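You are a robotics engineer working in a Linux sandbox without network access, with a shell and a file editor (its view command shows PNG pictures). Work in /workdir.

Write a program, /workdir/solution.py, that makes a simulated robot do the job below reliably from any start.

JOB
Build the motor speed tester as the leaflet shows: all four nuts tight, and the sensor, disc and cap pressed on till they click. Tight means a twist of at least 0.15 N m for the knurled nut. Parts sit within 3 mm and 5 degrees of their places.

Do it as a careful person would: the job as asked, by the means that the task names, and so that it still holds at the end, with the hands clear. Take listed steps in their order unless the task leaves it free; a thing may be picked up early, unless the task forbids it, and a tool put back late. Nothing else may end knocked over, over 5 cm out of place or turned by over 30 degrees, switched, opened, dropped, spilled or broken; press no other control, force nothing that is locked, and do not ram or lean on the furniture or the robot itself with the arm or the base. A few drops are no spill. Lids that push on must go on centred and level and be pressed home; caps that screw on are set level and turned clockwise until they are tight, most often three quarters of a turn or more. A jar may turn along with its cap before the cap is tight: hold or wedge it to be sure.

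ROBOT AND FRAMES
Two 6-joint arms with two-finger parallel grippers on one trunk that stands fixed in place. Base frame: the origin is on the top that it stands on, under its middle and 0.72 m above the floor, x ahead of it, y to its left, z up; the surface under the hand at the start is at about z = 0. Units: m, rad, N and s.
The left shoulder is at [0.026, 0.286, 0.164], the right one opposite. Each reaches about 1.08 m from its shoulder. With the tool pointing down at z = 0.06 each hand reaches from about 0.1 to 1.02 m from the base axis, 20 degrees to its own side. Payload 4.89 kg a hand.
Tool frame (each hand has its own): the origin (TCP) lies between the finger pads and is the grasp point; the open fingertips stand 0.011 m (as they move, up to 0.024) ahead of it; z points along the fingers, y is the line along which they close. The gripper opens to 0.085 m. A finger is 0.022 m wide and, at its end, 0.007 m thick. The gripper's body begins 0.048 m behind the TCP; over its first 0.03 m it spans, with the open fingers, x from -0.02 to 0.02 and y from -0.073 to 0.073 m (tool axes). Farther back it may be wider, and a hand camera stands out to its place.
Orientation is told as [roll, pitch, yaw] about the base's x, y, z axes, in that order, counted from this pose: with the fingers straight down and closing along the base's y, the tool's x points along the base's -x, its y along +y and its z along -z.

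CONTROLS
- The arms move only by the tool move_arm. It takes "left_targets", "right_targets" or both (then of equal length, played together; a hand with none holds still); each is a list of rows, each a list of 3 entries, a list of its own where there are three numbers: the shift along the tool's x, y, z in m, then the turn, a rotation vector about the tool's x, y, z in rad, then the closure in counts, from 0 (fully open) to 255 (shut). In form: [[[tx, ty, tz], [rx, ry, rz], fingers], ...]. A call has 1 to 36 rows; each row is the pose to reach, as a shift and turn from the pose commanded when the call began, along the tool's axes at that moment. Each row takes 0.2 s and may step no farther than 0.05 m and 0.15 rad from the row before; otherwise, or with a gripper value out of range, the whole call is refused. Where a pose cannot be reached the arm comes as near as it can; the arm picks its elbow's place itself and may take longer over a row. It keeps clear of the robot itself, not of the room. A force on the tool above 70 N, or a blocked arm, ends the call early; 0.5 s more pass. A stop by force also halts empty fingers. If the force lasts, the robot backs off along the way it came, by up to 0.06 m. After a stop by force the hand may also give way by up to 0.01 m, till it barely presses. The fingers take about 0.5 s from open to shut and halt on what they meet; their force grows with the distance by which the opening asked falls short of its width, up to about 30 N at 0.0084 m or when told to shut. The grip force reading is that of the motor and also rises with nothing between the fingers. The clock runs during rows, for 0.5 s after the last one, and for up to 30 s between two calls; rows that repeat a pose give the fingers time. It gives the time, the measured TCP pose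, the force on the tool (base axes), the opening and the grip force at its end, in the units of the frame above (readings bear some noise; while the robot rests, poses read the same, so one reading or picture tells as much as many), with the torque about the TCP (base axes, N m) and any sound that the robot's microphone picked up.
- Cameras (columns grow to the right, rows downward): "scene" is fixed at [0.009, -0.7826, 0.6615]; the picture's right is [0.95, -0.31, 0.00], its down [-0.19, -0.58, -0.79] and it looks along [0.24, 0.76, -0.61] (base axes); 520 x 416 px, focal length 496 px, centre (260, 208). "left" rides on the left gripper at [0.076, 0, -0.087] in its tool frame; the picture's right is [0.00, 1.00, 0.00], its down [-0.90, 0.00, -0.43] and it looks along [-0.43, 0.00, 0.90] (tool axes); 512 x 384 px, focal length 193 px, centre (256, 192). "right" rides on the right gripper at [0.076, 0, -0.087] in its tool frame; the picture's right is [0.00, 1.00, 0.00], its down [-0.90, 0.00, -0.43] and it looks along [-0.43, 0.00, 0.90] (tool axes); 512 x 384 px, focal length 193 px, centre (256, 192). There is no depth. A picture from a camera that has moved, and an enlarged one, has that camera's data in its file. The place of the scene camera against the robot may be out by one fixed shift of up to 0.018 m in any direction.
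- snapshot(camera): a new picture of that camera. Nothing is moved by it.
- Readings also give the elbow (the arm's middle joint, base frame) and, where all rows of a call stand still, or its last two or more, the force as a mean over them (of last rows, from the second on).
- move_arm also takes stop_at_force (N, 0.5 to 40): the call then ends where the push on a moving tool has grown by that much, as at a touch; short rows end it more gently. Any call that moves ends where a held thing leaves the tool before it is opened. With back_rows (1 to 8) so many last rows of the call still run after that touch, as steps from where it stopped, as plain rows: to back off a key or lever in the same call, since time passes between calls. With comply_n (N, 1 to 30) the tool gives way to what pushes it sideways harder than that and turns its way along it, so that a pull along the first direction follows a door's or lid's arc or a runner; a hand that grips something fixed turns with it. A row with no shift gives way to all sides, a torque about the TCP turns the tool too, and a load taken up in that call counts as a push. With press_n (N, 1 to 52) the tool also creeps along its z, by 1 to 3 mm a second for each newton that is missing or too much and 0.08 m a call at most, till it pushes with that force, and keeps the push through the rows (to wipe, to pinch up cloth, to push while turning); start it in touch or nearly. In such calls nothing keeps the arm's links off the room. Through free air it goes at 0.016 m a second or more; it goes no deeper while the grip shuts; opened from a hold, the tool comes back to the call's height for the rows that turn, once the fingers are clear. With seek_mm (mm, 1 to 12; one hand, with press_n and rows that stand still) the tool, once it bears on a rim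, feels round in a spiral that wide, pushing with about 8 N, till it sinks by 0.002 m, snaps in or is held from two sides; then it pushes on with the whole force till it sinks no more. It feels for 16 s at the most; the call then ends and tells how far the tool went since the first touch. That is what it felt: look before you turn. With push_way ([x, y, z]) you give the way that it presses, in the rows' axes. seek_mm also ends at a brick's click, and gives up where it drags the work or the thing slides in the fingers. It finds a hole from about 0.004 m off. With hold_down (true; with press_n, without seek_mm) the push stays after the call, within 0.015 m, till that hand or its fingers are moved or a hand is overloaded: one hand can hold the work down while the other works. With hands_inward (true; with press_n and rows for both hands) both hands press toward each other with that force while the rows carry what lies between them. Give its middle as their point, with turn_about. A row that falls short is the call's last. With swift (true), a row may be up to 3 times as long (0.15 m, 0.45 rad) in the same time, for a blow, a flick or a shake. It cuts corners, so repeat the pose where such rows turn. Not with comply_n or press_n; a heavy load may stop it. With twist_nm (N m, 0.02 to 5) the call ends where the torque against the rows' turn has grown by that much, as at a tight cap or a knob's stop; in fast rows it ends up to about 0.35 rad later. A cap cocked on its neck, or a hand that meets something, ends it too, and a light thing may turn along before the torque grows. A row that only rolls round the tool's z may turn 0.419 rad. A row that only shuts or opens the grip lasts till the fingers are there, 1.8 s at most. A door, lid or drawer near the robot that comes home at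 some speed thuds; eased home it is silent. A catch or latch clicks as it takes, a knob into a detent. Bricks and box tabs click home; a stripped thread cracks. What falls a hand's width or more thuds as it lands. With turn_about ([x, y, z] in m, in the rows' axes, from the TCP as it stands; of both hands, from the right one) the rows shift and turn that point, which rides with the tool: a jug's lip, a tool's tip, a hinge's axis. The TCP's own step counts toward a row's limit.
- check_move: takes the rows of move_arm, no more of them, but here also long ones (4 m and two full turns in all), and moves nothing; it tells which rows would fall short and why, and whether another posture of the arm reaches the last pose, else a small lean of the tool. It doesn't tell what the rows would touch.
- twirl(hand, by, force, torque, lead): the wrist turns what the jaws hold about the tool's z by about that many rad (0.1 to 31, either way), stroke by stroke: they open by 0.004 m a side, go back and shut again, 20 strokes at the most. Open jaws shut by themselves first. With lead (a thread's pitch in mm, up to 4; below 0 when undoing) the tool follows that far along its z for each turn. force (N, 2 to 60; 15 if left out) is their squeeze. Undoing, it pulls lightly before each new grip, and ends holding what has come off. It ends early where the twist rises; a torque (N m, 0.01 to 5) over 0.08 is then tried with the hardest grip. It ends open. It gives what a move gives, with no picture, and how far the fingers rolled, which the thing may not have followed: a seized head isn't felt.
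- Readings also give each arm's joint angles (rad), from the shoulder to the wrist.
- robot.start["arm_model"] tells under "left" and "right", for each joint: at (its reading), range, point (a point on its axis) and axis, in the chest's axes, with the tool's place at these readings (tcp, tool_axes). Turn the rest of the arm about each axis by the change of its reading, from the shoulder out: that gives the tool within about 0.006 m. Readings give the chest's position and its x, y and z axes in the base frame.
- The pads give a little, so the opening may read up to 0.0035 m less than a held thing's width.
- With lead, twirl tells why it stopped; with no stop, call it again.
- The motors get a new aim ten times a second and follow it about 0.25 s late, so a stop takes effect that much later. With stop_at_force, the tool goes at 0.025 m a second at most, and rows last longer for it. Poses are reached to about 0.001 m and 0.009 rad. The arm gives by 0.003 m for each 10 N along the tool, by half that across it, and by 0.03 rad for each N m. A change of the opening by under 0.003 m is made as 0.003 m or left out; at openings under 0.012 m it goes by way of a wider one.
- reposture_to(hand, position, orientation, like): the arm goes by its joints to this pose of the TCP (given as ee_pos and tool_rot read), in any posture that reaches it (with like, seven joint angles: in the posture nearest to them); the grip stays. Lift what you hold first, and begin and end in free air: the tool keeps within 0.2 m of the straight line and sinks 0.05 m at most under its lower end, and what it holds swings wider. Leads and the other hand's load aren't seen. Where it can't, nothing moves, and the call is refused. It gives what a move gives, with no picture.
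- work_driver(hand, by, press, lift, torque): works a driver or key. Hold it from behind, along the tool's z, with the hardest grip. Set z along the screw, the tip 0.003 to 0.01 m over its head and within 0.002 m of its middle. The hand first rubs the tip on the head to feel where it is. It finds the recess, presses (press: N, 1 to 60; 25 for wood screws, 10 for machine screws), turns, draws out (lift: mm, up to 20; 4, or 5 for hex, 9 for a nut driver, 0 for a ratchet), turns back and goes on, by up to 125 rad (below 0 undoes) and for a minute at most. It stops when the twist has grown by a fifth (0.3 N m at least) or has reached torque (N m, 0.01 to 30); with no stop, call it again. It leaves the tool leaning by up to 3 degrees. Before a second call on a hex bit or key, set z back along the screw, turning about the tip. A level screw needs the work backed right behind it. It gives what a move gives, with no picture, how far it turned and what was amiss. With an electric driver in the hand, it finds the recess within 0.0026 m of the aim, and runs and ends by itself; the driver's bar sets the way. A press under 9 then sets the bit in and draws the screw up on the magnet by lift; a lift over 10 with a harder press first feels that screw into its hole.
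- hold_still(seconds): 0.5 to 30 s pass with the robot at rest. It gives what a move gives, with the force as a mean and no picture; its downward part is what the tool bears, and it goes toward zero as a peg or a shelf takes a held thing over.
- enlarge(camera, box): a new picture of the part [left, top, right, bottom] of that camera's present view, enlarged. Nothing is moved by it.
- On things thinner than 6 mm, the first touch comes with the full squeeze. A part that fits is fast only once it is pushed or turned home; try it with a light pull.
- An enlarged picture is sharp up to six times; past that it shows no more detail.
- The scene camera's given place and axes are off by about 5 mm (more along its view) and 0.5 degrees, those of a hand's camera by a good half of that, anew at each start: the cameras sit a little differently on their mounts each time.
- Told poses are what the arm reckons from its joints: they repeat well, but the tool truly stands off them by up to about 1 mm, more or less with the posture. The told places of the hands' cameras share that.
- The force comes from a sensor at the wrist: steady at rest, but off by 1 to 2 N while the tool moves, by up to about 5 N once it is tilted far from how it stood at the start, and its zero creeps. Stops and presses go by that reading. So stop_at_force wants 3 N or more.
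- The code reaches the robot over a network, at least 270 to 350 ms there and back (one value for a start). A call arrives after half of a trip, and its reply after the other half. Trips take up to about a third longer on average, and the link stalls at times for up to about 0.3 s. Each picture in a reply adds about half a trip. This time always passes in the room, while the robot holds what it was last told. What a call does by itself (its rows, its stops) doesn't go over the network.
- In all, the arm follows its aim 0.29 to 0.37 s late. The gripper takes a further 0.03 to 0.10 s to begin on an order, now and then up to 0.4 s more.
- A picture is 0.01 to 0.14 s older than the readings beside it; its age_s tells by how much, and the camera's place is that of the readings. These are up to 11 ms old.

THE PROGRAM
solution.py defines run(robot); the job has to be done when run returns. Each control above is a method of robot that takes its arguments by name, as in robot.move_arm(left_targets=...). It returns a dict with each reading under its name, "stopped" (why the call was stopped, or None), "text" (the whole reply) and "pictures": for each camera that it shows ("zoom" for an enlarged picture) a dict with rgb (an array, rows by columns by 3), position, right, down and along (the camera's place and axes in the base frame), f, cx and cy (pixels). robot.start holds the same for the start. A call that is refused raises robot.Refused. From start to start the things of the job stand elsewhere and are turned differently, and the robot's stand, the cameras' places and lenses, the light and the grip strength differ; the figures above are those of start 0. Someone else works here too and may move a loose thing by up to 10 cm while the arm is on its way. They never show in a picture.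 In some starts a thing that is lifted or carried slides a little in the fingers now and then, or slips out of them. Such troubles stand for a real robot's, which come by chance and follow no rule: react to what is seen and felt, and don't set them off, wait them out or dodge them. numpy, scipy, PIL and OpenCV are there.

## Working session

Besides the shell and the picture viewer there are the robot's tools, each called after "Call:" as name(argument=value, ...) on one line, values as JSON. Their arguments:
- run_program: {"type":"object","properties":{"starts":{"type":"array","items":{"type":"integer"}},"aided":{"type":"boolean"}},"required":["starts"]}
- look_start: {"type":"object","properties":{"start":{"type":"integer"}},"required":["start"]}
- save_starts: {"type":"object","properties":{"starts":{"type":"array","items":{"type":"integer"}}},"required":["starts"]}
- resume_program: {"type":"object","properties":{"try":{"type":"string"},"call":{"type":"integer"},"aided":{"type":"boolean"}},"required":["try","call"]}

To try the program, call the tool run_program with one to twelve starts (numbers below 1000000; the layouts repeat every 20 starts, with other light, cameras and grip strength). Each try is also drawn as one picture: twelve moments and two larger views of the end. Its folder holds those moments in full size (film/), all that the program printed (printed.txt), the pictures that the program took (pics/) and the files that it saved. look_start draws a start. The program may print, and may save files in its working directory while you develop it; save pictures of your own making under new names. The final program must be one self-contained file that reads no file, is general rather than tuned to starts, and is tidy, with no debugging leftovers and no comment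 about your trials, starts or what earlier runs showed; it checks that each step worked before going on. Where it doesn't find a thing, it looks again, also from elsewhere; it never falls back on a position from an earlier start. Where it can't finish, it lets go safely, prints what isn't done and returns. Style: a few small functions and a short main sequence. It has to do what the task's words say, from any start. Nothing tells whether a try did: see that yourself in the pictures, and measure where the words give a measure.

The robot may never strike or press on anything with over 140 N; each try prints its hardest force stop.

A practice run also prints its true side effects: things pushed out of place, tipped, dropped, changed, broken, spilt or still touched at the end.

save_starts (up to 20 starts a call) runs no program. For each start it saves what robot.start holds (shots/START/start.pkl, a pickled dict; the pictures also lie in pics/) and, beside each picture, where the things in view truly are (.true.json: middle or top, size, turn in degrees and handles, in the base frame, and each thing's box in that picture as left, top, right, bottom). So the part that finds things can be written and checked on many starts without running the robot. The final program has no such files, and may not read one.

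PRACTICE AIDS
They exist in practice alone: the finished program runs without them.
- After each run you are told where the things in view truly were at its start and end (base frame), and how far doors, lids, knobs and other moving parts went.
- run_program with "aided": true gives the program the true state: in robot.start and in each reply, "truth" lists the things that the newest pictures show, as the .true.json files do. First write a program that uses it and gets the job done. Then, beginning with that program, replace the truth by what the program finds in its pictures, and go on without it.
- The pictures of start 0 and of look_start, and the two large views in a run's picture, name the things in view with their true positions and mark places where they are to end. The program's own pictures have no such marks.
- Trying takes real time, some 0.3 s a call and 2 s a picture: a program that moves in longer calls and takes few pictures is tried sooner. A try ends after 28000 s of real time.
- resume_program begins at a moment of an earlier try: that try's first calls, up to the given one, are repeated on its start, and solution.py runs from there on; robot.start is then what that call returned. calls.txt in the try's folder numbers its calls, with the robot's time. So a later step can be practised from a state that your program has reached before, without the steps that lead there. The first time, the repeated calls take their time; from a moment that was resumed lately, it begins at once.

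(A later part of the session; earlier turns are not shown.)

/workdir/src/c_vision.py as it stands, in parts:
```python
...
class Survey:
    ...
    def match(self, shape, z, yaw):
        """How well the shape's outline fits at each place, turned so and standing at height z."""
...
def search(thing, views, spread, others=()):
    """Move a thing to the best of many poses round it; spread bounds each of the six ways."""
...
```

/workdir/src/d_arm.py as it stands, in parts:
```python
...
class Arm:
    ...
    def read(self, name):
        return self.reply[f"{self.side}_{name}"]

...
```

```bash
cd /workdir && cat > fl.py <<'E'
import sys,re
run=sys.argv[1]
for s in sys.argv[2:]:
    print('===',s)
    for l in open(f'runs/{run}_start{s}/log.txt'):
        if not l.startswith('##') or re.match('## (M|STOCK|KEY|CAL|FAILED|GATH)',l): continue
        l=l[3:].strip().replace('.0,',',').replace('.0]',']')
        if l.startswith('RECOG') and ' None ' in l:
            m=re.search(r"\[\('(\w+)', ([\d.]+)",l)
            if not m or float(m[2])<.55: continue
        if l.startswith('LANDED'):
            l=l.split('changes')[0]
            if l.count('(')>1: l=l[:12]+' '.join(x for x in re.findall(r'\(\[.*?\], \d+\)',l) if not x.endswith(' 0)'))
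        if l.startswith('RECOVERED'): l=l.split('[')[0]
        print(l[:150])
E
python3 fl.py 024 104 107 108 111
```

```text
=== 104
PUT <cap [315.3, -250.2, 0] yaw-149.9 tilt0.0 s0.00>
DROPPED post [0.336, -0.0474, 0.16] None
LANDED post ([0.309, -0.088, 0.008], 90)
RECOG 72 post [322, -80] <POST_DOWN [309.4, -87.4, -0.7] yaw78.0 tilt1.6 s1.00> [('POST_DOWN', 1.0), ('POST_DOWN', 0.69), ('UP', 0.38)]
PUT <POST_DOWN [209.9, -54.9, 0] yaw0.0 tilt0.0 s0.00>
PUT <post [255.5, -40, 0] yaw-0.1 tilt0.0 s0.00>
RECOVERED post 0 
PUT <post [255.6, -39.8, 0] yaw-60.0 tilt0.0 s0.00>
ERR0 cap the cap is no longer there
DROPPED motor [0.3191, 0.0259, 0.16] None
LANDED motor [([0.268, -0.089, 0.02], 88)] 
RECOG 153 motor [236, -46] <MOTOR_DOWN [272.2, -112.4, -5.7] yaw-92.8 tilt3.2 s0.61> [('MOTOR_DOWN', 0.61), ('UP', 0.39), ('UP', 0.2)]
RECOG 157 motor [272, -112] <MOTOR_DOWN [270.4, -109.1, -1.9] yaw-88.1 tilt0.8 s0.59> [('MOTOR_DOWN', 0.59), ('UP', 0.45)]
ERR motor something is in the fingers' way
LANDED motor [([0.268, -0.089, 0.02], 88)] 
RECOG 182 motor [292, -42] <MOTOR_DOWN [267.4, -109.2, -0.3] yaw-90.3 tilt2.0 s0.67> [('MOTOR_DOWN', 0.67), ('UP', 0.13)]
RECOG 186 motor [267, -109] <MOTOR_DOWN [267.1, -109.9, 0.1] yaw-90.2 tilt1.2 s0.72> [('MOTOR_DOWN', 0.72), ('UP', 0.52), ('UP', 0.38)]
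RECOG 190 motor [248, -84] <MOTOR_DOWN [270.1, -109.9, -1] yaw-88.1 tilt1.2 s0.61> [('MOTOR_DOWN', 0.61), ('UP', 0.4), ('UP', 0.25)]
RECOG 194 motor [270, -110] <MOTOR_DOWN [266.8, -110.1, 0.3] yaw-90.3 tilt1.8 s0.71> [('MOTOR_DOWN', 0.71), ('UP', 0.51)]
ERR motor something is in the fingers' way
LANDED motor [([0.268, -0.089, 0.02], 88)] 
RECOG 219 motor [250, -84] <MOTOR_DOWN [267.3, -109.9, -0.2] yaw-90.4 tilt1.5 s0.69> [('MOTOR_DOWN', 0.69), ('UP', 0.4), ('UP', 0.28)]
RECOG 223 motor [267, -110] <MOTOR_DOWN [266.9, -110.5, 0.7] yaw-90.3 tilt1.7 s0.71> [('MOTOR_DOWN', 0.71)]
ERR motor the arm did not get there
DROPPED nut [0.3432, -0.2203, 0.1] None
LANDED nut [([0.352, -0.079, 0.011], 90)
RECOG 262 nut [352, -80] <NUT_DOWN [352.4, -77, -4.7] yaw100.2 tilt0.0 s0.73> [('NUT_DOWN', 0.73), ('UP', 0.4), ('UP', 0.35)]
RECOG 266 nut [352, -77] <NUT_DOWN [352.2, -76.5, -6.7] yaw-79.6 tilt0.0 s0.78> [('NUT_DOWN', 0.78), ('UP', 0.52), ('UP', 0.38)]
PUT <NUT_DOWN [330.2, 4.9, 0] yaw-179.9 tilt0.0 s0.00>
RECOG 284 nut [330, 5] <nut [276.9, 68.6, 1.7] yaw0.0 tilt0.0 s1.00> [('UP', 1.0), ('NUT_DOWN', 0.75), ('UP', 0.5)]
RECOVERED nut 0 
PUT <nut [314.9, 19.9, 0] yaw-0.1 tilt0.0 s0.00>
DROPPED sensor [0.3438, -0.1674, 0.1] None
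LANDED sensor [([0.343, -0.172, 0.009], 40)] 
RECOG 330 sensor [344, -186] <SENSOR_LEANING [342.9, -174, 0] yaw-86.7 tilt0.0 s0.84> [('SENSOR_LEANING', 0.84), ('UP', 0.65), ('SENSOR_ON_END', 0.59)
PUT <sensor [315.2, -249.7, 0] yaw60.0 tilt0.0 s0.00>
RECOVERED sensor 0 
PUT <sensor [314.9, -249.8, 0] yaw-0.0 tilt0.0 s0.00>
=== 107
DROPPED sensor [0.2603, -0.2591, 0.1] None
LANDED sensor [([0.297, -0.246, 0.01], 180)] 
RECOG 57 sensor [300, -254] <SENSOR_OVER [297.9, -246.5, 0] yaw109.6 tilt0.0 s0.99> [('SENSOR_OVER', 0.99), ('UP', 0.74), ('SENSOR_DOWN', 0.66)]
PUT <SENSOR_DOWN [435.4, -289.7, 0] yaw59.9 tilt0.0 s0.00>
RECOG 75 sensor [435, -290] <SENSOR_DOWN [435.7, -291.7, 0] yaw63.1 tilt0.0 s0.77> [('SENSOR_DOWN', 0.77), ('SENSOR_OVER', 0.57), ('UP', 0.49)]
PUT <sensor [465.5, -244.8, 0] yaw60.0 tilt0.0 s0.00>
RECOVERED sensor 0 
PUT <sensor [465.2, -245.2, 0] yaw30.1 tilt0.0 s0.00>
DROPPED nut [0.2548, 0.129, 0.1] None
LANDED nut [([0.27, 0.133, 0.01], 48)
RECOG 136 nut [270, 128] <nut [208.9, 142.1, 3.1] yaw0.0 tilt0.0 s0.92> [('UP', 0.92), ('UP', 0.69), ('NUT_DOWN', 0.42)]
RECOVERED nut 0 
PUT <nut [240.7, 84.6, 0] yaw-29.9 tilt0.0 s0.00>
DROPPED post [0.3253, 0.0246, 0.16] None
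LANDED post ([0.287, 0.053, 0.008], 90)
RECOG 182 post [304, 46] <POST_DOWN [289.1, 51.3, 1.7] yaw137.9 tilt4.6 s1.00> [('POST_DOWN', 1.0), ('UP', 0.68), ('POST_DOWN', 0.5)]
RECOG 186 post [236, 80] <POST_DOWN [287.3, 52.9, 3.4] yaw139.0 tilt4.0 s1.00> [('POST_DOWN', 1.0), ('POST_DOWN', 0.69), ('UP', 0.38)]
RECOG 190 post [270, 130] None [('UP', 0.71), ('POST_DOWN', 0.58), ('POST_DOWN', 0.44)]
RECOG 192 post [476, -236] None [('POST_DOWN', 0.65), ('UP', 0.48), ('POST_DOWN', 0.48)]
ERR post the arm did not get there
LANDED post ([0.287, 0.053, 0.008], 90)
RECOG 209 post [270, 128] None [('UP', 0.68), ('POST_DOWN', 0.5), ('POST_DOWN', 0.44)]
ERR post the arm did not get there
LANDED post ([0.287, 0.053, 0.008], 90)
RECOG 226 post [266, 140] <post [311.6, 93.4, 10.3] yaw55.5 tilt0.0 s1.00> [('UP', 1.0), ('POST_DOWN', 0.56), ('POST_DOWN', 0.5)]
RECOVERED post 2 
PUT <post [450.6, 85.5, 0] yaw0.1 tilt0.0 s0.00>
DROPPED motor [0.4037, 0.0359, 0.16] None
LANDED motor [([0.469, -0.033, 0.02], 88)] 
RECOG 272 motor [464, -12] <MOTOR_DOWN [488.6, -43, -0.8] yaw-27.4 tilt1.6 s0.64> [('MOTOR_DOWN', 0.64), ('UP', 0.27)]
RECOG 276 motor [489, -43] <MOTOR_DOWN [489.1, -44.2, 0.1] yaw-27.6 tilt1.5 s0.69> [('MOTOR_DOWN', 0.69), ('UP', 0.31), ('UP', 0.28)]
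ERR motor the arm did not get there
LANDED motor [([0.469, -0.033, 0.02], 88)] 
ERR motor the arm did not get there
LANDED motor [([0.469, -0.033, 0.02], 88)] 
ERR motor the arm did not get there
PUT <cap [270.1, -214.8, 0] yaw150.0 tilt0.0 s0.00>
DROPPED cap [0.4147, -0.2635, 0.1] None
LANDED cap [([0.515, -0.278, 0.013], 90)] 
RECOG 370 cap [456, -304] <CAP_DOWN [512.1, -279.6, 10.4] yaw-89.4 tilt0.0 s0.73> [('CAP_DOWN', 0.73), ('UP', 0.56), ('CAP_DOWN', 0.55)]
RECOG 374 cap [512, -280] <CAP_DOWN [515.5, -278.9, 0] yaw89.2 tilt0.0 s0.69> [('CAP_DOWN', 0.69), ('CAP_DOWN', 0.6), ('UP', 0.47)]
RECOG 378 cap [466, -230] <CAP_DOWN [516.1, -280.7, 0] yaw177.5 tilt0.0 s0.71> [('CAP_DOWN', 0.71), ('CAP_DOWN', 0.42), ('UP', 0.38)]
RECOG 382 cap [516, -281] <CAP_DOWN [515.8, -279, 0] yaw88.9 tilt0.0 s0.68> [('CAP_DOWN', 0.68), ('UP', 0.56), ('CAP_DOWN', 0.5)]
RECOG 386 cap [508, -274] None [('CAP_DOWN', 0.61), ('CAP_DOWN', 0.47), ('UP', 0.41)]
RECOG 388 cap [466, -14] None [('CAP_DOWN', 0.75), ('UP', 0.51)]
RECOG 390 cap [272, 62] None [('CAP_DOWN', 0.73), ('UP', 0.5), ('CAP_DOWN', 0.42)]
RECOG 392 cap [272, 128] None [('UP', 0.57), ('CAP_DOWN', 0.39)]
ERR cap the arm did not get there
LANDED cap [([0.515, -0.278, 0.013], 90)] 
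ERR cap the arm did not get there
LANDED cap [([0.515, -0.278, 0.013], 90)] 
ERR cap the arm did not get there
=== 108
DROPPED sensor [0.2669, -0.129, 0.1] None
LANDED sensor [([0.248, -0.126, 0.009], 40)] 
RECOG 57 sensor [254, -132] <SENSOR_LEANING [246.6, -125.7, 0] yaw119.0 tilt0.0 s0.86> [('SENSOR_LEANING', 0.86), ('SENSOR_OVER', 0.65), ('SENSOR_ON_E
RECOG 61 sensor [247, -126] <SENSOR_LEANING [246.5, -125.9, 0] yaw119.1 tilt0.0 s0.87> [('SENSOR_LEANING', 0.87), ('SENSOR_ON_END', 0.55), ('SENSOR_DO
PUT <sensor [255.3, -204.7, 0] yaw-29.9 tilt0.0 s0.00>
RECOVERED sensor 0 
PUT <sensor [255.4, -205.1, 0] yaw-0.1 tilt0.0 s0.00>
DROPPED cap [0.2813, -0.1755, 0.1] None
LANDED cap [([0.349, -0.224, 0.024], 0)] 
RECOG 124 cap [394, -290] <cap [348.2, -225.8, 13.5] yaw0.0 tilt0.0 s1.00> [('UP', 1.0), ('CAP_DOWN', 0.56), ('CAP_DOWN', 0.51)]
PUT <cap [315.1, -280.3, 0] yaw-0.0 tilt0.0 s0.00>
RECOVERED cap 0 
PUT <cap [315.4, -279.9, 0] yaw-0.1 tilt0.0 s0.00>
DROPPED motor [0.2999, -0.2871, 0.16] None
LANDED motor [([0.276, -0.303, 0.059], 0)] 
RECOG 184 motor [328, -290] <motor [275, -304.2, 0] yaw122.5 tilt0.0 s0.99> [('UP', 0.99)]
RECOVERED motor 0 
PUT <motor [405.7, -295, 0] yaw-90.1 tilt0.0 s0.00>
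DROPPED post [0.2713, -0.1274, 0.16] None
LANDED post ([0.23, -0.187, 0.008], 90)
RECOG 228 post [236, -180] <POST_DOWN [229.2, -188.3, 0.3] yaw118.7 tilt2.3 s1.00> [('POST_DOWN', 1.0), ('POST_DOWN', 0.71), ('UP', 0.41)]
PUT <post [240.2, 34.5, 0] yaw59.9 tilt0.0 s0.00>
RECOVERED post 0 
PUT <post [240.9, 34.3, 0] yaw30.3 tilt0.0 s0.00>
DROPPED nut [0.2815, -0.1188, 0.1] None
LANDED nut [
RECOG 288 nut [288, -92] <nut [279.8, -90.8, 0] yaw0.0 tilt0.0 s0.90> [('UP', 0.9)]
RECOVERED nut 0 
PUT <nut [269.8, -160.3, 0] yaw29.7 tilt0.0 s0.00>
=== 111
DROPPED post [0.3403, -0.2392, 0.16] None
LANDED post ([0.373, -0.264, 0.008], 90)
RECOG 57 post [352, -244] <POST_DOWN [369.4, -263.9, 4.1] yaw150.1 tilt3.8 s1.00> [('POST_DOWN', 1.0), ('POST_DOWN', 0.71), ('UP', 0.62)]
RECOG 61 post [406, -272] <POST_DOWN [371.2, -264.8, 1.6] yaw149.7 tilt4.2 s1.00> [('POST_DOWN', 1.0), ('UP', 0.73), ('POST_DOWN', 0.71)]
RECOG 65 post [342, -304] <POST_DOWN [370.1, -264.4, 3.2] yaw150.9 tilt4.4 s1.00> [('POST_DOWN', 1.0), ('POST_DOWN', 0.71), ('UP', 0.66)]
RECOG 69 post [698, 270] None [('POST_DOWN', 0.63), ('POST_DOWN', 0.62), ('UP', 0.38)]
ERR post the arm did not get there
LANDED post ([0.373, -0.264, 0.008], 90)
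ERR post the arm did not get there
LANDED post ([0.373, -0.264, 0.008], 90)
ERR post the arm did not get there
RECOG 108 sensor [356, -298] <SENSOR_LEANING [354.3, -297.6, 0] yaw-163.5 tilt0.0 s0.94> [('SENSOR_LEANING', 0.94), ('UP', 0.69), ('SENSOR_ON_END', 0.
PUT <SENSOR_LEANING [420.1, -220.4, 0] yaw-90.1 tilt0.0 s0.00>
RECOG 126 sensor [420, -220] <SENSOR_LEANING [418.3, -218.6, 0] yaw-89.8 tilt0.0 s0.83> [('SENSOR_LEANING', 0.83), ('UP', 0.57), ('SENSOR_DOWN', 0.56)
PUT <SENSOR_LEANING [420, -219.9, 0] yaw90.1 tilt0.0 s0.00>
RECOG 144 sensor [420, -220] <SENSOR_LEANING [418, -220.9, 0] yaw89.9 tilt0.0 s0.88> [('SENSOR_LEANING', 0.88), ('SENSOR_ON_END', 0.61), ('SENSOR_ON_E
PUT <sensor [420.2, -220.1, 0] yaw-89.8 tilt0.0 s0.00>
DROPPED sensor [0.2847, 0.0437, 0.1] None
LANDED sensor [([0.262, 0.091, 0.009], 40)] 
RECOG 187 sensor [262, 78] <SENSOR_LEANING [260.3, 88.9, 0] yaw-112.7 tilt0.0 s0.89> [('SENSOR_LEANING', 0.89), ('UP', 0.73), ('SENSOR_STEEP', 0.58)]
PUT <SENSOR_LEANING [330.3, 50.6, 0] yaw-179.9 tilt0.0 s0.00>
PUT <sensor [330.3, 50.4, 0] yaw29.9 tilt0.0 s0.00>
RECOVERED sensor 0 
PUT <sensor [330, 49.5, 0] yaw30.0 tilt0.0 s0.00>
DROPPED cap [0.3148, 0.1044, 0.1] None
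LANDED cap [([0.315, 0.084, 0.01], 180)] 
RECOG 261 cap [344, 34] <cap [313.9, 84.1, 0.5] yaw0.0 tilt0.0 s0.89> [('UP', 0.89), ('UP', 0.51), ('CAP_DOWN', 0.4)]
ERR cap something is in the fingers' way
LANDED cap [([0.315, 0.084, 0.01], 180)] 
RECOG 286 cap [328, 90] <cap [313.5, 83.6, 4.5] yaw0.0 tilt0.0 s1.00> [('UP', 1.0), ('CAP_DOWN', 0.49)]
ERR cap something is in the fingers' way
LANDED cap [([0.315, 0.084, 0.01], 180)] 
RECOG 311 cap [328, 86] <cap [313.6, 83.7, 4.1] yaw0.0 tilt0.0 s1.00> [('UP', 1.0), ('CAP_DOWN', 0.54)]
PUT <CAP_DOWN [255.3, 125.3, 0] yaw30.3 tilt0.0 s0.00>
RECOG 329 cap [255, 125] <CAP_DOWN [253.4, 121.7, 2.7] yaw-149.5 tilt0.0 s0.77> [('CAP_DOWN', 0.77), ('CAP_DOWN', 0.76), ('UP', 0.53)]
ERR cap something is in the fingers' way
DROPPED motor [0.2837, -0.2011, 0.16] None
LANDED motor [([0.31, -0.156, 0.02], 88)] 
RECOG 367 motor [310, -194] <MOTOR_DOWN [317.4, -138.4, 0.7] yaw61.8 tilt1.4 s0.56> [('MOTOR_DOWN', 0.56)]
RECOG 371 motor [317, -138] <MOTOR_DOWN [319.1, -136.6, 3.4] yaw61.7 tilt3.8 s0.60> [('MOTOR_DOWN', 0.6)]
PUT <MOTOR_DOWN [465.3, -235.2, 0] yaw89.9 tilt0.0 s0.00>
ERR motor the arm did not get there
LANDED motor [([0.466, -0.255, 0.02], 88)] 
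ERR motor the arm did not get there
LANDED motor [([0.466, -0.255, 0.02], 88)] 
ERR motor the arm did not get there
DROPPED nut [0.3336, -0.1908, 0.1] None
LANDED nut [
RECOG 465 nut [274, -224] <nut [262.9, -226.6, 4.6] yaw0.0 tilt0.0 s0.81> [('UP', 0.81), ('UP', 0.33)]
PUT <nut [329.9, -310.2, 0] yaw59.8 tilt0.0 s0.00>
RECOVERED nut 0 
PUT <nut [329.8, -310.1, 0] yaw60.1 tilt0.0 s0.00>
```

```bash
cd /workdir && python3 fl.py 024 113 114 118
```

```text
=== 113
DROPPED cap [0.2557, 0.0124, 0.1] None
LANDED cap [([0.179, 0.065, 0.01], 180)] 
RECOG 57 cap [192, 63] <cap [179.7, 65.3, -0.8] yaw0.0 tilt0.0 s0.95> [('UP', 0.95), ('CAP_DOWN', 0.57), ('CAP_DOWN', 0.45)]
ERR cap something is in the fingers' way
LANDED cap [([0.179, 0.065, 0.01], 180)] 
RECOG 82 cap [192, 65] <cap [179.7, 65.3, -0.1] yaw0.0 tilt0.0 s1.00> [('UP', 1.0), ('CAP_DOWN', 0.54), ('CAP_DOWN', 0.51)]
ERR cap something is in the fingers' way
LANDED cap [([0.179, 0.065, 0.01], 180)] 
RECOG 107 cap [192, 65] <cap [179.5, 65, 0] yaw0.0 tilt0.0 s0.95> [('UP', 0.95), ('CAP_DOWN', 0.59), ('CAP_DOWN', 0.36)]
PUT <CAP_DOWN [150.5, 210.4, 0] yaw59.8 tilt0.0 s0.00>
RECOG 125 cap [151, 210] <CAP_DOWN [148, 209.7, 0] yaw60.7 tilt0.0 s0.77> [('CAP_DOWN', 0.77), ('UP', 0.53)]
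PUT <CAP_DOWN [149.7, 210.3, 0] yaw60.3 tilt0.0 s0.00>
RECOG 143 cap [150, 210] <CAP_DOWN [150.4, 209.5, 0] yaw60.6 tilt0.0 s0.76> [('CAP_DOWN', 0.76), ('UP', 0.44), ('UP', 0.39)]
PUT <CAP_DOWN [149.9, 210.3, 0] yaw59.9 tilt0.0 s0.00>
RECOG 161 cap [150, 210] <CAP_DOWN [151.1, 209.8, 0] yaw60.0 tilt0.0 s0.77> [('CAP_DOWN', 0.77), ('UP', 0.46)]
PUT <CAP_DOWN [149.9, 210.2, 0] yaw60.2 tilt0.0 s0.00>
RECOG 179 cap [150, 210] <CAP_DOWN [151.3, 209.1, 0] yaw59.6 tilt0.0 s0.73> [('CAP_DOWN', 0.73), ('UP', 0.53)]
PUT <CAP_DOWN [150.1, 209.8, 0] yaw59.9 tilt0.0 s0.00>
RECOG 197 cap [150, 210] <CAP_DOWN [151.2, 209, 0] yaw59.9 tilt0.0 s0.78> [('CAP_DOWN', 0.78), ('UP', 0.54)]
ERR cap the arm did not get there
DROPPED post [0.3901, -0.2464, 0.16] None
LANDED post ([0.439, -0.22, 0.022], 74)
RECOG 229 post [428, -245] None [('POST_DOWN', 0.79), ('POST_DOWN', 0.62), ('UP', 0.39)]
RECOG 231 post [476, 89] None [('UP', 0.66), ('UP', 0.59), ('POST_DOWN', 0.5)]
ERR post the arm did not get there
LANDED post ([0.439, -0.22, 0.022], 74)
RECOG 252 post [588, -333] None [('POST_DOWN', 0.56), ('UP', 0.48), ('POST_DOWN', 0.46)]
RECOG 254 post [426, -243] None [('POST_DOWN', 0.75), ('POST_DOWN', 0.62), ('UP', 0.47)]
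ERR post the arm did not get there
LANDED post ([0.439, -0.22, 0.022], 74)
RECOG 273 post [630, -329] None [('POST_DOWN', 0.6), ('UP', 0.59), ('POST_DOWN', 0.54)]
ERR post the arm did not get there
DROPPED motor [0.2604, -0.2727, 0.16] None
LANDED motor [([0.178, -0.306, 0.027], 80)] 
RECOG 305 motor [232, -305] <MOTOR_DOWN [156.9, -315.1, 9.7] yaw-158.1 tilt8.9 s0.67> [('MOTOR_DOWN', 0.67)]
RECOG 311 motor [148, -309] <MOTOR_DOWN [156.6, -315.3, 10.9] yaw-158.3 tilt9.2 s0.65> [('MOTOR_DOWN', 0.65), ('UP', 0.33), ('UP', 0.28)]
ERR motor the arm did not get there
LANDED motor [([0.178, -0.306, 0.027], 80)] 
ERR motor the arm did not get there
LANDED motor [([0.178, -0.306, 0.027], 80)] 
ERR motor the arm did not get there
DROPPED sensor [0.26, 0.0805, 0.1] None
LANDED sensor [([0.222, 0.222, 0.01], 180)] 
RECOG 389 sensor [224, 215] None [('SENSOR_OVER', 0.83), ('SENSOR_DOWN', 0.66), ('UP', 0.64)]
RECOG 391 sensor [156, 205] None [('SENSOR_OVER', 0.91), ('UP', 0.69), ('SENSOR_DOWN', 0.69)]
RECOG 395 sensor [230, -305] None [('UP', 0.58)]
ERR sensor the arm did not get there
LANDED sensor [([0.222, 0.222, 0.01], 180)] 
RECOG 416 sensor [224, 217] None [('SENSOR_OVER', 0.81), ('UP', 0.64), ('SENSOR_DOWN', 0.58)]
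RECOG 418 sensor [156, 203] None [('SENSOR_OVER', 0.91), ('SENSOR_DOWN', 0.73), ('UP', 0.68)]
ERR sensor the arm did not get there
LANDED sensor [([0.222, 0.222, 0.01], 180)] 
RECOG 437 sensor [218, 223] None [('SENSOR_OVER', 0.82), ('UP', 0.65), ('SENSOR_DOWN', 0.64)]
RECOG 439 sensor [156, 205] None [('SENSOR_OVER', 0.91), ('UP', 0.68), ('SENSOR_DOWN', 0.67)]
ERR sensor the arm did not get there
DROPPED nut [0.2689, -0.0053, 0.1] None
LANDED nut [([0.271, -0.132, 0.011], 90)
ERR nut the arm did not get there
LANDED nut [([0.271, -0.132, 0.011], 90)
ERR nut the arm did not get there
LANDED nut [([0.271, -0.132, 0.011], 90)
ERR nut the arm did not get there
=== 114
PUT <sensor [390.1, 314.7, 0] yaw-180.0 tilt0.0 s0.00>
DROPPED cap [0.4087, 0.3239, 0.1] None
LANDED cap [([0.495, 0.391, 0.01], 0)] 
RECOG 73 cap [492, 377] <cap [495.1, 390.1, 0] yaw0.0 tilt0.0 s0.95> [('UP', 0.95), ('CAP_DOWN', 0.44), ('UP', 0.39)]
RECOVERED cap 0 
PUT <cap [450, 330.3, 0] yaw-89.7 tilt0.0 s0.00>
PUT <nut [270.3, 614.9, 0] yaw59.8 tilt0.0 s0.00>
DROPPED nut [0.3128, 0.6284, 0.1] None
LANDED nut [([0.425, 0.617, 0.011], 90)
RECOG 133 nut [384, 721] <nut [327.5, 731.9, 1.5] yaw0.0 tilt0.0 s1.00> [('UP', 1.0), ('NUT_DOWN', 0.56), ('UP', 0.35)]
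RECOVERED nut 0 
PUT <nut [270.4, 705.2, 0] yaw89.8 tilt0.0 s0.00>
RECOG 154 sensor [382, 305] <SENSOR_DOWN [382.6, 304.7, 0] yaw14.9 tilt0.0 s0.71> [('SENSOR_DOWN', 0.71), ('SENSOR_LEANING', 0.52), ('UP', 0.43)]
PUT <sensor [285.2, 630.7, 0] yaw-29.9 tilt0.0 s0.00>
DROPPED sensor [0.2561, 0.6449, 0.1] None
LANDED sensor [([0.269, 0.638, 0.009], 40)] 
RECOG 199 sensor [276, 699] <SENSOR_LEANING [267.4, 638.8, -2.8] yaw150.5 tilt0.0 s0.92> [('SENSOR_LEANING', 0.92), ('UP', 0.54), ('SENSOR_ON_END', 0.
PUT <sensor [149.9, 810.9, 0] yaw89.9 tilt0.0 s0.00>
RECOVERED sensor 0 
PUT <sensor [150.2, 810, 0] yaw90.1 tilt0.0 s0.00>
DROPPED motor [0.3686, 0.3228, 0.16] None
LANDED motor [([0.356, 0.421, 0.033], 86)] 
RECOG 275 motor [350, 437] None [('MOTOR_DOWN', 0.61), ('UP', 0.32)]
ERR motor no motor is to be seen within reach
LANDED motor [([0.356, 0.421, 0.033], 86)] 
RECOG 317 motor [350, 436] None [('MOTOR_DOWN', 0.65), ('UP', 0.31)]
ERR motor no motor is to be seen within reach
LANDED motor [([0.356, 0.421, 0.033], 86)] 
ERR motor no motor is to be seen within reach
DROPPED post [0.2539, 0.5893, 0.16] None
LANDED post ([0.233, 0.617, 0.008], 90)
RECOG 404 post [244, 619] <POST_DOWN [233.2, 616.7, 0.6] yaw125.2 tilt3.0 s1.00> [('POST_DOWN', 1.0), ('POST_DOWN', 0.69), ('UP', 0.45)]
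ERR post the part slipped out of the fingers
LANDED post ([0.301, 0.576, 0.008], 90)
RECOG 435 post [292, 595] <POST_DOWN [301.4, 575.5, -0.3] yaw88.4 tilt2.5 s1.00> [('POST_DOWN', 1.0), ('POST_DOWN', 0.71), ('UP', 0.45)]
RECOG 439 post [288, 535] <POST_DOWN [300.8, 574.4, 2] yaw88.1 tilt2.5 s1.00> [('POST_DOWN', 1.0), ('POST_DOWN', 0.67), ('UP', 0.59)]
RECOG 445 post [422, 627] None [('UP', 0.61), ('POST_DOWN', 0.48), ('POST_DOWN', 0.46)]
RECOG 447 post [368, 361] None [('POST_DOWN', 0.79), ('POST_DOWN', 0.51), ('UP', 0.43)]
RECOG 451 post [574, 263] None [('POST_DOWN', 0.67), ('UP', 0.46), ('POST_DOWN', 0.42)]
RECOG 453 post [350, 436] None [('POST_DOWN', 0.64), ('POST_DOWN', 0.56), ('UP', 0.48)]
RECOG 455 post [355, 536] <POST_DOWN [300.9, 575.6, -1.1] yaw88.3 tilt0.0 s1.00> [('POST_DOWN', 1.0), ('POST_DOWN', 0.62), ('UP', 0.59)]
RECOG 463 post [419, 685] <post [379.6, 699.3, 7] yaw71.2 tilt0.0 s1.00> [('UP', 1.0), ('UP', 1.0), ('POST_DOWN', 0.37)]
RECOVERED post 1 
PUT <post [240, 645.1, 0] yaw90.0 tilt0.0 s0.00>
=== 118
DROPPED motor [0.2717, -0.2712, 0.16] None
LANDED motor [([0.25, -0.254, 0.059], 0)] 
RECOG 57 motor [246, -255] <motor [250, -252.6, 0] yaw50.4 tilt0.0 s1.00> [('UP', 1.0), ('UP', 0.15)]
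RECOVERED motor 0 
PUT <motor [329.9, -280.1, 0] yaw90.0 tilt0.0 s0.00>
DROPPED post [0.4128, -0.2723, 0.16] None
LANDED post ([0.421, -0.244, 0.008], 90)
RECOG 103 post [400, -245] <POST_DOWN [420.4, -242.1, 1.5] yaw158.7 tilt2.6 s1.00> [('POST_DOWN', 1.0), ('POST_DOWN', 0.67), ('UP', 0.46)]
RECOG 109 post [456, -267] <POST_DOWN [421.5, -242.8, 0.3] yaw158.3 tilt3.1 s1.00> [('POST_DOWN', 1.0), ('POST_DOWN', 0.46), ('UP', 0.41)]
RECOG 113 post [406, 29] <post [415.5, 67.5, 10.3] yaw7.4 tilt0.0 s1.00> [('UP', 1.0), ('POST_DOWN', 0.6), ('POST_DOWN', 0.54)]
RECOVERED post 0 
PUT <post [464.9, 19.9, 0] yaw-59.7 tilt0.0 s0.00>
DROPPED sensor [0.2534, -0.044, 0.1] None
LANDED sensor [([0.259, -0.058, 0.009], 40)] 
RECOG 159 sensor [272, -51] <SENSOR_LEANING [258.6, -55.6, 0] yaw108.5 tilt0.0 s0.92> [('SENSOR_LEANING', 0.92), ('SENSOR_ON_END', 0.68), ('SENSOR_OVE
RECOG 163 sensor [259, -56] <SENSOR_LEANING [258.8, -55.8, 0] yaw108.7 tilt0.0 s0.93> [('SENSOR_LEANING', 0.93), ('SENSOR_ON_END', 0.67), ('SENSOR_OVE
PUT <sensor [225.4, 5.2, 0] yaw60.2 tilt0.0 s0.00>
RECOVERED sensor 0 
PUT <sensor [224.8, 5.1, 0] yaw30.1 tilt0.0 s0.00>
DROPPED cap [0.2538, 0.0056, 0.1] None
LANDED cap [([0.291, 0.004, 0.01], 0)] 
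RECOG 221 cap [234, 7] <cap [291.4, 5.1, -1.6] yaw0.0 tilt0.0 s1.00> [('UP', 1.0), ('CAP_DOWN', 0.41), ('CAP_DOWN', 0.39)]
PUT <cap [300.2, 125, 0] yaw-30.0 tilt0.0 s0.00>
RECOVERED cap 0 
PUT <cap [300.4, 125.3, 0] yaw-30.1 tilt0.0 s0.00>
DROPPED nut [0.2629, -0.0348, 0.1] None
LANDED nut [([0.1, -0.344, 0.011], 90)
RECOG 281 nut [304, 113] <nut [229.6, 124, 1.2] yaw0.0 tilt0.0 s1.00> [('UP', 1.0)]
RECOVERED nut 0 
PUT <nut [255, 64.7, 0] yaw30.0 tilt0.0 s0.00>
```

```bash
cd /workdir && cat > ng.py <<'E'
import re,sys,glob
for f in sorted(glob.glob(f'runs/{sys.argv[1]}_start*/log.txt')):
    L=open(f).read().split('\n')
    for i,l in enumerate(L):
        if l.startswith('## FAILED') and sys.argv[2] in l:
            c=L[i-2]; r=L[i-1]
            m=re.search(r'ee_pos: (\[.*?\]) \| tool_rot: (\[.*?\])',r)
            extra=[x for x in r.split(' | ') if not re.match(r'\s*(time|ee_pos|tool_rot|force|wrist|opening|grip|Picture|picture)',x)]
            print(f[9:17],c.split()[0],re.search('<(.*?)>',c)[1] if '<' in c else c[:50],m and m[1],m and m[2],' '.join(extra)[:150])
E
python3 ng.py 024 "did not get there" | cut -c1-260
```

```text
start102 [154] recognise/go/travel [0.3323, 0.4252, 0.1697] [-0.005, 0.196, -1.12] right hand out of reach, approached as far as the arm can: row 11 (row 11: the arm would meet the other arm; short by 0.036 m and 0.07 rad) right join
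start102 [171] recognise/go/travel [0.2815, 0.3397, 0.1876] [0.061, 0.141, -0.635] right hand out of reach, approached as far as the arm can: row 12 (row 12: the arm would meet the other arm; short by 0.013 m and 0.052 rad) right joi
start102 [188] recognise/go/travel [0.2854, 0.3523, 0.1837] [0.031, 0.159, -0.293] right hand out of reach, approached as far as the arm can: row 10 (row 10: the arm would meet the other arm; short by 0.005 m and 0.017 rad) right joi
start102 [230] recognise/go/travel [0.3261, 0.396, 0.1728] [0.021, 0.063, -0.953] right hand out of reach, approached as far as the arm can: row 7 (row 7: the arm would meet the other arm; short by 0.023 m and 0.035 rad) right joint
start102 [245] recognise/go/travel [0.2611, 0.3244, 0.1896] [0.002, 0.0, -0.441] right hand out of reach, approached as far as the arm can: row 11 (row 11: the arm would meet the other arm; short by 0.031 m and 0.105 rad) right joi
start102 [262] recognise/go/travel [0.29, 0.3532, 0.1835] [0.035, 0.164, -0.3] right hand out of reach, approached as far as the arm can: row 11 (row 11: the arm would meet the other arm; short by 0.042 m and 0.105 rad) right joi
start102 [296] grasp/go/travel [0.5075, -0.3348, 0.1373] [0.003, 0.921, -0.611] right joints allow a turn about the tool's z of: [2.793, -3.142] the right wrist leant on something, up to 22 N stops so far: 1 stopped in row 12 (rig
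start102 [299] look_round/go/travel [0.5326, -0.3538, 0.1711] [-0.003, 0.934, -0.616] right joints allow a turn about the tool's z of: [2.793, -3.142] the right wrist leant on something, up to 20 N hardest press of base, trunk or arm so
start102 [324] grasp/go/travel [0.5082, -0.3354, 0.1354] [0.0, 0.923, -0.607] right joints allow a turn about the tool's z of: [2.793, -3.142] the right wrist leant on something, up to 22 N hardest press of base, trunk or arm so
start102 [364] recognise/go/travel [0.2706, 0.2887, 0.1727] [-0.002, 0.002, -0.831] right hand out of reach, approached as far as the arm can: row 14 (row 14: the arm would meet the other arm; short by 0.02 m and 0.035 rad) right join
start102 [379] recognise/go/travel [0.2565, 0.3247, 0.1896] [-0.002, -0.002, -0.444] right hand out of reach, approached as far as the arm can: row 11 (row 11: the arm would meet the other arm; short by 0.031 m and 0.105 rad) right joi
start102 [396] recognise/go/travel [0.2529, 0.3148, 0.1911] [-0.004, 0.003, -0.614] right hand out of reach, approached as far as the arm can: row 12 (row 12: the arm would meet the other arm; short by 0.019 m and 0.07 rad) right join
start103 [369] recognise/go/travel [0.3105, 0.3472, 0.1818] [-0.004, -0.004, -0.138] right hand out of reach, approached as far as the arm can: row 10 (row 10: the arm would meet the other arm; short by 0.013 m and 0.035 rad) right joi
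start104 [228] recognise/go/travel [0.2349, 0.3034, 0.1728] [0.0, -0.002, -0.646] right hand out of reach, approached as far as the arm can: row 15 (row 15: the arm would meet the other arm; short by 0.009 m and 0.017 rad) right joi
start107 [193] recognise/go/travel [0.2938, 0.2997, 0.1729] [-0.002, -0.002, -0.84] right hand out of reach, approached as far as the arm can: row 14 (row 14: the arm would meet the other arm; short by 0.016 m and 0.017 rad) right joi
start107 [210] recognise/go/travel [0.2653, 0.3, 0.173] [-0.003, 0.0, 0.126] right hand out of reach, approached as far as the arm can: row 8 (row 8: the arm would meet the other arm; short by 0.009 m and 0.052 rad) right joint
start107 [289] recognise/go/travel [0.2923, 0.3002, 0.1726] [-0.002, -0.003, -0.867] right hand out of reach, approached as far as the arm can: row 15 (row 15: the arm would meet the other arm; short by 0.007 m and 0.017 rad) right joi
start107 [308] recognise/go/travel [0.2723, 0.325, 0.1718] [0.082, 0.091, -0.051] right hand out of reach, approached as far as the arm can: row 10 (row 10: the arm would meet the other arm; short by 0.017 m and 0.122 rad) right joi
start107 [325] recognise/go/travel [0.2982, 0.3504, 0.1815] [0.031, 0.166, -0.585] right hand out of reach, approached as far as the arm can: row 12 (row 12: the arm would meet the other arm; short by 0.043 m and 0.105 rad) right joi
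start107 [393] recognise/go/travel [0.25, 0.2921, 0.173] [-0.005, 0.0, 0.084] right hand out of reach, approached as far as the arm can: row 8 (row 8: the arm would meet the other arm; short by 0.003 m and 0.017 rad) right joint
start107 [410] recognise/go/travel [0.262, 0.2994, 0.1737] [-0.003, 0.005, -0.011] right hand out of reach, approached as far as the arm can: row 9 (row 9: the arm would meet the other arm; short by 0.007 m and 0.052 rad) right joint
start107 [425] recognise/go/travel [0.2864, 0.3181, 0.1877] [0.001, -0.002, -0.515] right hand out of reach, approached as far as the arm can: row 11 (row 11: the arm would meet the other arm; short by 0.028 m and 0.07 rad) right join
start111 [70] recognise/go/travel [0.3506, 0.4073, 0.1697] [0.118, 0.105, -0.366] right hand out of reach, approached as far as the arm can: row 29 (row 29: the arm would meet the other arm; short by 0.004 m and 0.052 rad) right joi
start111 [87] recognise/go/travel [0.2245, 0.2967, 0.1931] [0.049, 0.131, -0.136] right hand out of reach, approached as far as the arm can: row 10 (row 10: the arm would meet the other arm; short by 0.034 m and 0.087 rad) right joi
start111 [104] recognise/go/travel [0.2269, 0.3087, 0.1916] [0.002, -0.001, -0.797] right hand out of reach, approached as far as the arm can: row 13 (row 13: the arm would meet the other arm; short by 0.005 m and 0.017 rad) right joi
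start111 [400] recognise/go/travel [0.2818, 0.3488, 0.1718] [0.077, 0.101, -0.126] right hand out of reach, approached as far as the arm can: row 10 (row 10: the arm would meet the other arm; short by 0.007 m and 0.052 rad) right joi
start111 [419] recognise/go/travel [0.2268, 0.2876, 0.1732] [0.0, -0.005, 0.267] right hand out of reach, approached as far as the arm can: row 8 (row 8: the arm would meet the other arm; short by 0.013 m and 0.07 rad) right joints
start111 [436] recognise/go/travel [0.2512, 0.2945, 0.1729] [-0.005, 0.0, -0.014] right hand out of reach, approached as far as the arm can: row 9 (row 9: the arm would meet the other arm; short by 0.007 m and 0.052 rad) right joint
start113 [200] recognise/go/travel [0.1524, 0.3106, 0.173] [-0.005, 0.001, 0.855] right hand out of reach, approached as far as the arm can: row 4 (row 4: the arm would meet the other arm; short by 0.003 m and 0.035 rad) right joint
start113 [232] recognise/go/travel [0.648, -0.1507, 0.2224] [0.049, 0.199, 0.528] right joints allow a turn about the tool's z of: [3.316, -2.618] the right wrist leant on something, up to 63 N hardest press of base, trunk or arm so
start113 [255] recognise/go/travel [0.6404, -0.3325, 0.1974] [-0.024, 0.23, 0.143] right joints allow a turn about the tool's z of: [3.142, -2.793] the right wrist leant on something, up to 221 N hardest press of base, trunk or arm s
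start113 [274] recognise/go/travel [0.6783, -0.3738, 0.172] [-0.06, 0.061, -1.082] right joints allow a turn about the tool's z of: [2.094, -3.84] hardest press of base, trunk or arm so far: 173 N stops so far: 4, the hardest at 70 N
start113 [322] recognise/go/travel [0.1936, 0.3077, 0.1721] [0.056, 0.0, 0.716] right hand out of reach, approached as far as the arm can: row 6 (row 6: the arm would meet the other arm; short by 0.014 m and 0.14 rad) right joints
start113 [341] recognise/go/travel [0.1972, 0.3055, 0.1727] [0.054, 0.002, 0.75] right hand out of reach, approached as far as the arm can: row 5 (row 5: the arm would meet the other arm; short by 0.007 m and 0.07 rad) right joints
start113 [360] recognise/go/travel [0.1966, 0.3036, 0.1722] [0.056, 0.005, 0.714] right hand out of reach, approached as far as the arm can: row 6 (row 6: the arm would meet the other arm; short by 0.014 m and 0.14 rad) right joints
start113 [398] recognise/go/travel [0.2259, 0.2884, 0.1726] [-0.026, 0.028, -0.896] right hand out of reach, approached as far as the arm can: row 16 (row 16: the arm would meet the other arm; short by 0.017 m and 0.017 rad) right joi
start113 [419] recognise/go/travel [0.1897, 0.3002, 0.1729] [-0.004, 0.002, 0.651] right hand out of reach, approached as far as the arm can: row 6 (row 6: the arm would meet the other arm; short by 0.007 m and 0.087 rad) right joint
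start113 [440] recognise/go/travel [0.1867, 0.3018, 0.1731] [-0.005, 0.002, 0.668] right hand out of reach, approached as far as the arm can: row 6 (row 6: the arm would meet the other arm; short by 0.009 m and 0.105 rad) right joint
start113 [480] recognise/go/travel [0.3005, 0.338, 0.1701] [-0.012, 0.176, -0.848] right hand out of reach, approached as far as the arm can: row 18 (row 18: the arm would meet the other arm; short by 0.017 m and 0.017 rad) right joi
start113 [499] recognise/go/travel [0.2628, 0.301, 0.1723] [0.047, 0.001, 0.544] right hand out of reach, approached as far as the arm can: row 5 (row 5: the arm would meet the other arm; short by 0.01 m and 0.122 rad) right joints
start113 [520] recognise/go/travel [0.1883, 0.3097, 0.1727] [0.05, 0.012, 0.794] right hand out of reach, approached as far as the arm can: row 5 (row 5: the arm would meet the other arm; short by 0.011 m and 0.105 rad) right joint
```

```bash
cd /workdir; grep -n -B1 "leant on" runs/024_start113/log.txt | cut -c1-420; grep -h "leaflet" runs/024_start113/log.txt | head -3; python3 - <<'E'
import re,glob
for f in sorted(glob.glob('runs/0[12]*_start*/log.txt')):
    L=open(f).read().split('\n'); step='?'
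    for i,l in enumerate(L):
        if l.startswith('## STEP'): step=l.split()[3]
        if 'left the tool' in l and not l.startswith('##'):
            c=L[i-1]
            m=re.search(r'ee_pos: (\[.*?\])',l)
            print(f[5:17],step,c.split()[0],re.search('<(.*?)>',c)[1] if '<' in c else '',m and m[1],re.findall('heard: [^|]*',l))
E
```

```text
458-[232] move_arm {'right_targets': '19 rows last [0.1729, -0.5912, 0.0331] [-0.105, 0.39, 0.517] 126'} <recognise/go/travel> cpu=88 rss=269
459:    time: 504.1 | ee_pos: [0.648, -0.1507, 0.2224] | tool_rot: [0.049, 0.199, 0.528] | force: [0.3, 0.9, -0.5] | wrist_torque: [-0.14, 0.07, 0.01] | opening: 0.0433 | grip_force: 0.1 | right joints allow a turn about the tool's z of: [3.316, -2.618] | the right wrist leant on something, up to 63 N | hardest press of base, trunk or arm so far: 48 N | stops so far: 1 | stopped in row 12 (right hand): the arm was bl
--
502-[255] move_arm {'right_targets': '13 rows last [-0.3312, -0.1666, 0.0332] [0.052, 0.398, -0.258] 101'} <recognise/go/travel> cpu=105 rss=269
503:    time: 563.9 | ee_pos: [0.6404, -0.3325, 0.1974] | tool_rot: [-0.024, 0.23, 0.143] | force: [0.5, -0.4, -0.1] | wrist_torque: [0.05, 0.1, -0.03] | opening: 0.0512 | grip_force: 0.1 | right joints allow a turn about the tool's z of: [3.142, -2.793] | the right wrist leant on something, up to 221 N | hardest press of base, trunk or arm so far: 173 N | stops so far: 2 | stopped in row 8 (right hand): the arm was 
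--
508-[257] move_arm {'right_targets': '3 rows last [-0.0, 0.0, -0.06] [0.0, 0.0, 0.0] 77', 'stop_at_force': 20} <back_off/let_go/straight> cpu=105 rss=269
509:    time: 569.8 | ee_pos: [0.6362, -0.3292, 0.2487] | tool_rot: [-0.021, 0.241, 0.145] | force: [-0.5, 0.4, -0.4] | wrist_torque: [-0.04, -0.03, 0.02] | opening: 0.0592 | grip_force: 0.1 | right joints allow a turn about the tool's z of: [3.142, -2.793] | the right wrist leant on something, up to 76 N | hardest press of base, trunk or arm so far: 173 N | stops so far: 3 | stopped in row 3 (right hand): the arm wa
018_start25/ top [122] recover/straight [0.2563, 0.4844, 0.2264] ['heard: thud ']
018_start32/ nut [181] fetch/pick/straight [0.1505, 0.8151, 0.1066] []
019_start21/ ? [47] get_ready/make_room/draw_out [0.3474, 0.4252, 0.1071] []
019_start21/ ? [70] get_ready/make_room/draw_out [0.3498, 0.4322, 0.1071] []
019_start21/ ? [91] get_ready/make_room/draw_out [0.3558, 0.43, 0.1069] []
019_start21/ ? [114] get_ready/make_room/draw_out [0.3572, 0.4386, 0.1068] []
019_start26/ ? [308] get_ready/make_room/draw_out [0.2813, 0.611, 0.1062] []
019_start30/ ? [55] get_ready/make_room/draw_out [0.3539, 0.5628, 0.1086] []
019_start30/ ? [82] get_ready/make_room/draw_out [0.3414, 0.5771, 0.1095] []
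019_start30/ ? [109] get_ready/make_room/draw_out [0.3225, 0.5851, 0.1085] []
019_start30/ ? [132] get_ready/make_room/draw_out [0.3319, 0.5888, 0.1064] []
019_start30/ ? [155] get_ready/make_room/draw_out [0.3338, 0.5892, 0.106] []
019_start30/ ? [178] get_ready/make_room/draw_out [0.3371, 0.5905, 0.1066] []
019_start30/ ? [201] get_ready/make_room/draw_out [0.3146, 0.5839, 0.108] []
022_start66/ top [212] inspect/go/travel [0.3476, 0.6307, 0.2577] ['heard: thud ']
022_start79/ nut [196] fetch/pick/straight [0.2734, 0.7483, 0.0514] []
022_start81/ post [126] fetch/pick/straight [0.4191, 0.6799, 0.1252] []
022_start81/ nut [306] fetch/pick/straight [0.3889, 0.5649, 0.0525] []
022_start92/ motor [311] line_up/go/travel [0.4411, 0.3616, 0.262] ['heard: thud ']
023_start79/ ? [199] fit/pick/straight [0.4059, 0.4124, 0.054] []
024_start100 ? [144] fit/go/travel [0.3349, -0.2345, 0.1713] ['heard: thud ']
024_start100 ? [218] fit/go/travel [0.2903, -0.1775, 0.173] ['heard: thud ']
024_start100 ? [232] fit/go/travel [0.3929, -0.2968, 0.178] ['heard: thud ']
024_start114 ? [415] put_down/go/travel [0.2861, 0.6533, 0.1477] ['heard: thud ']
```

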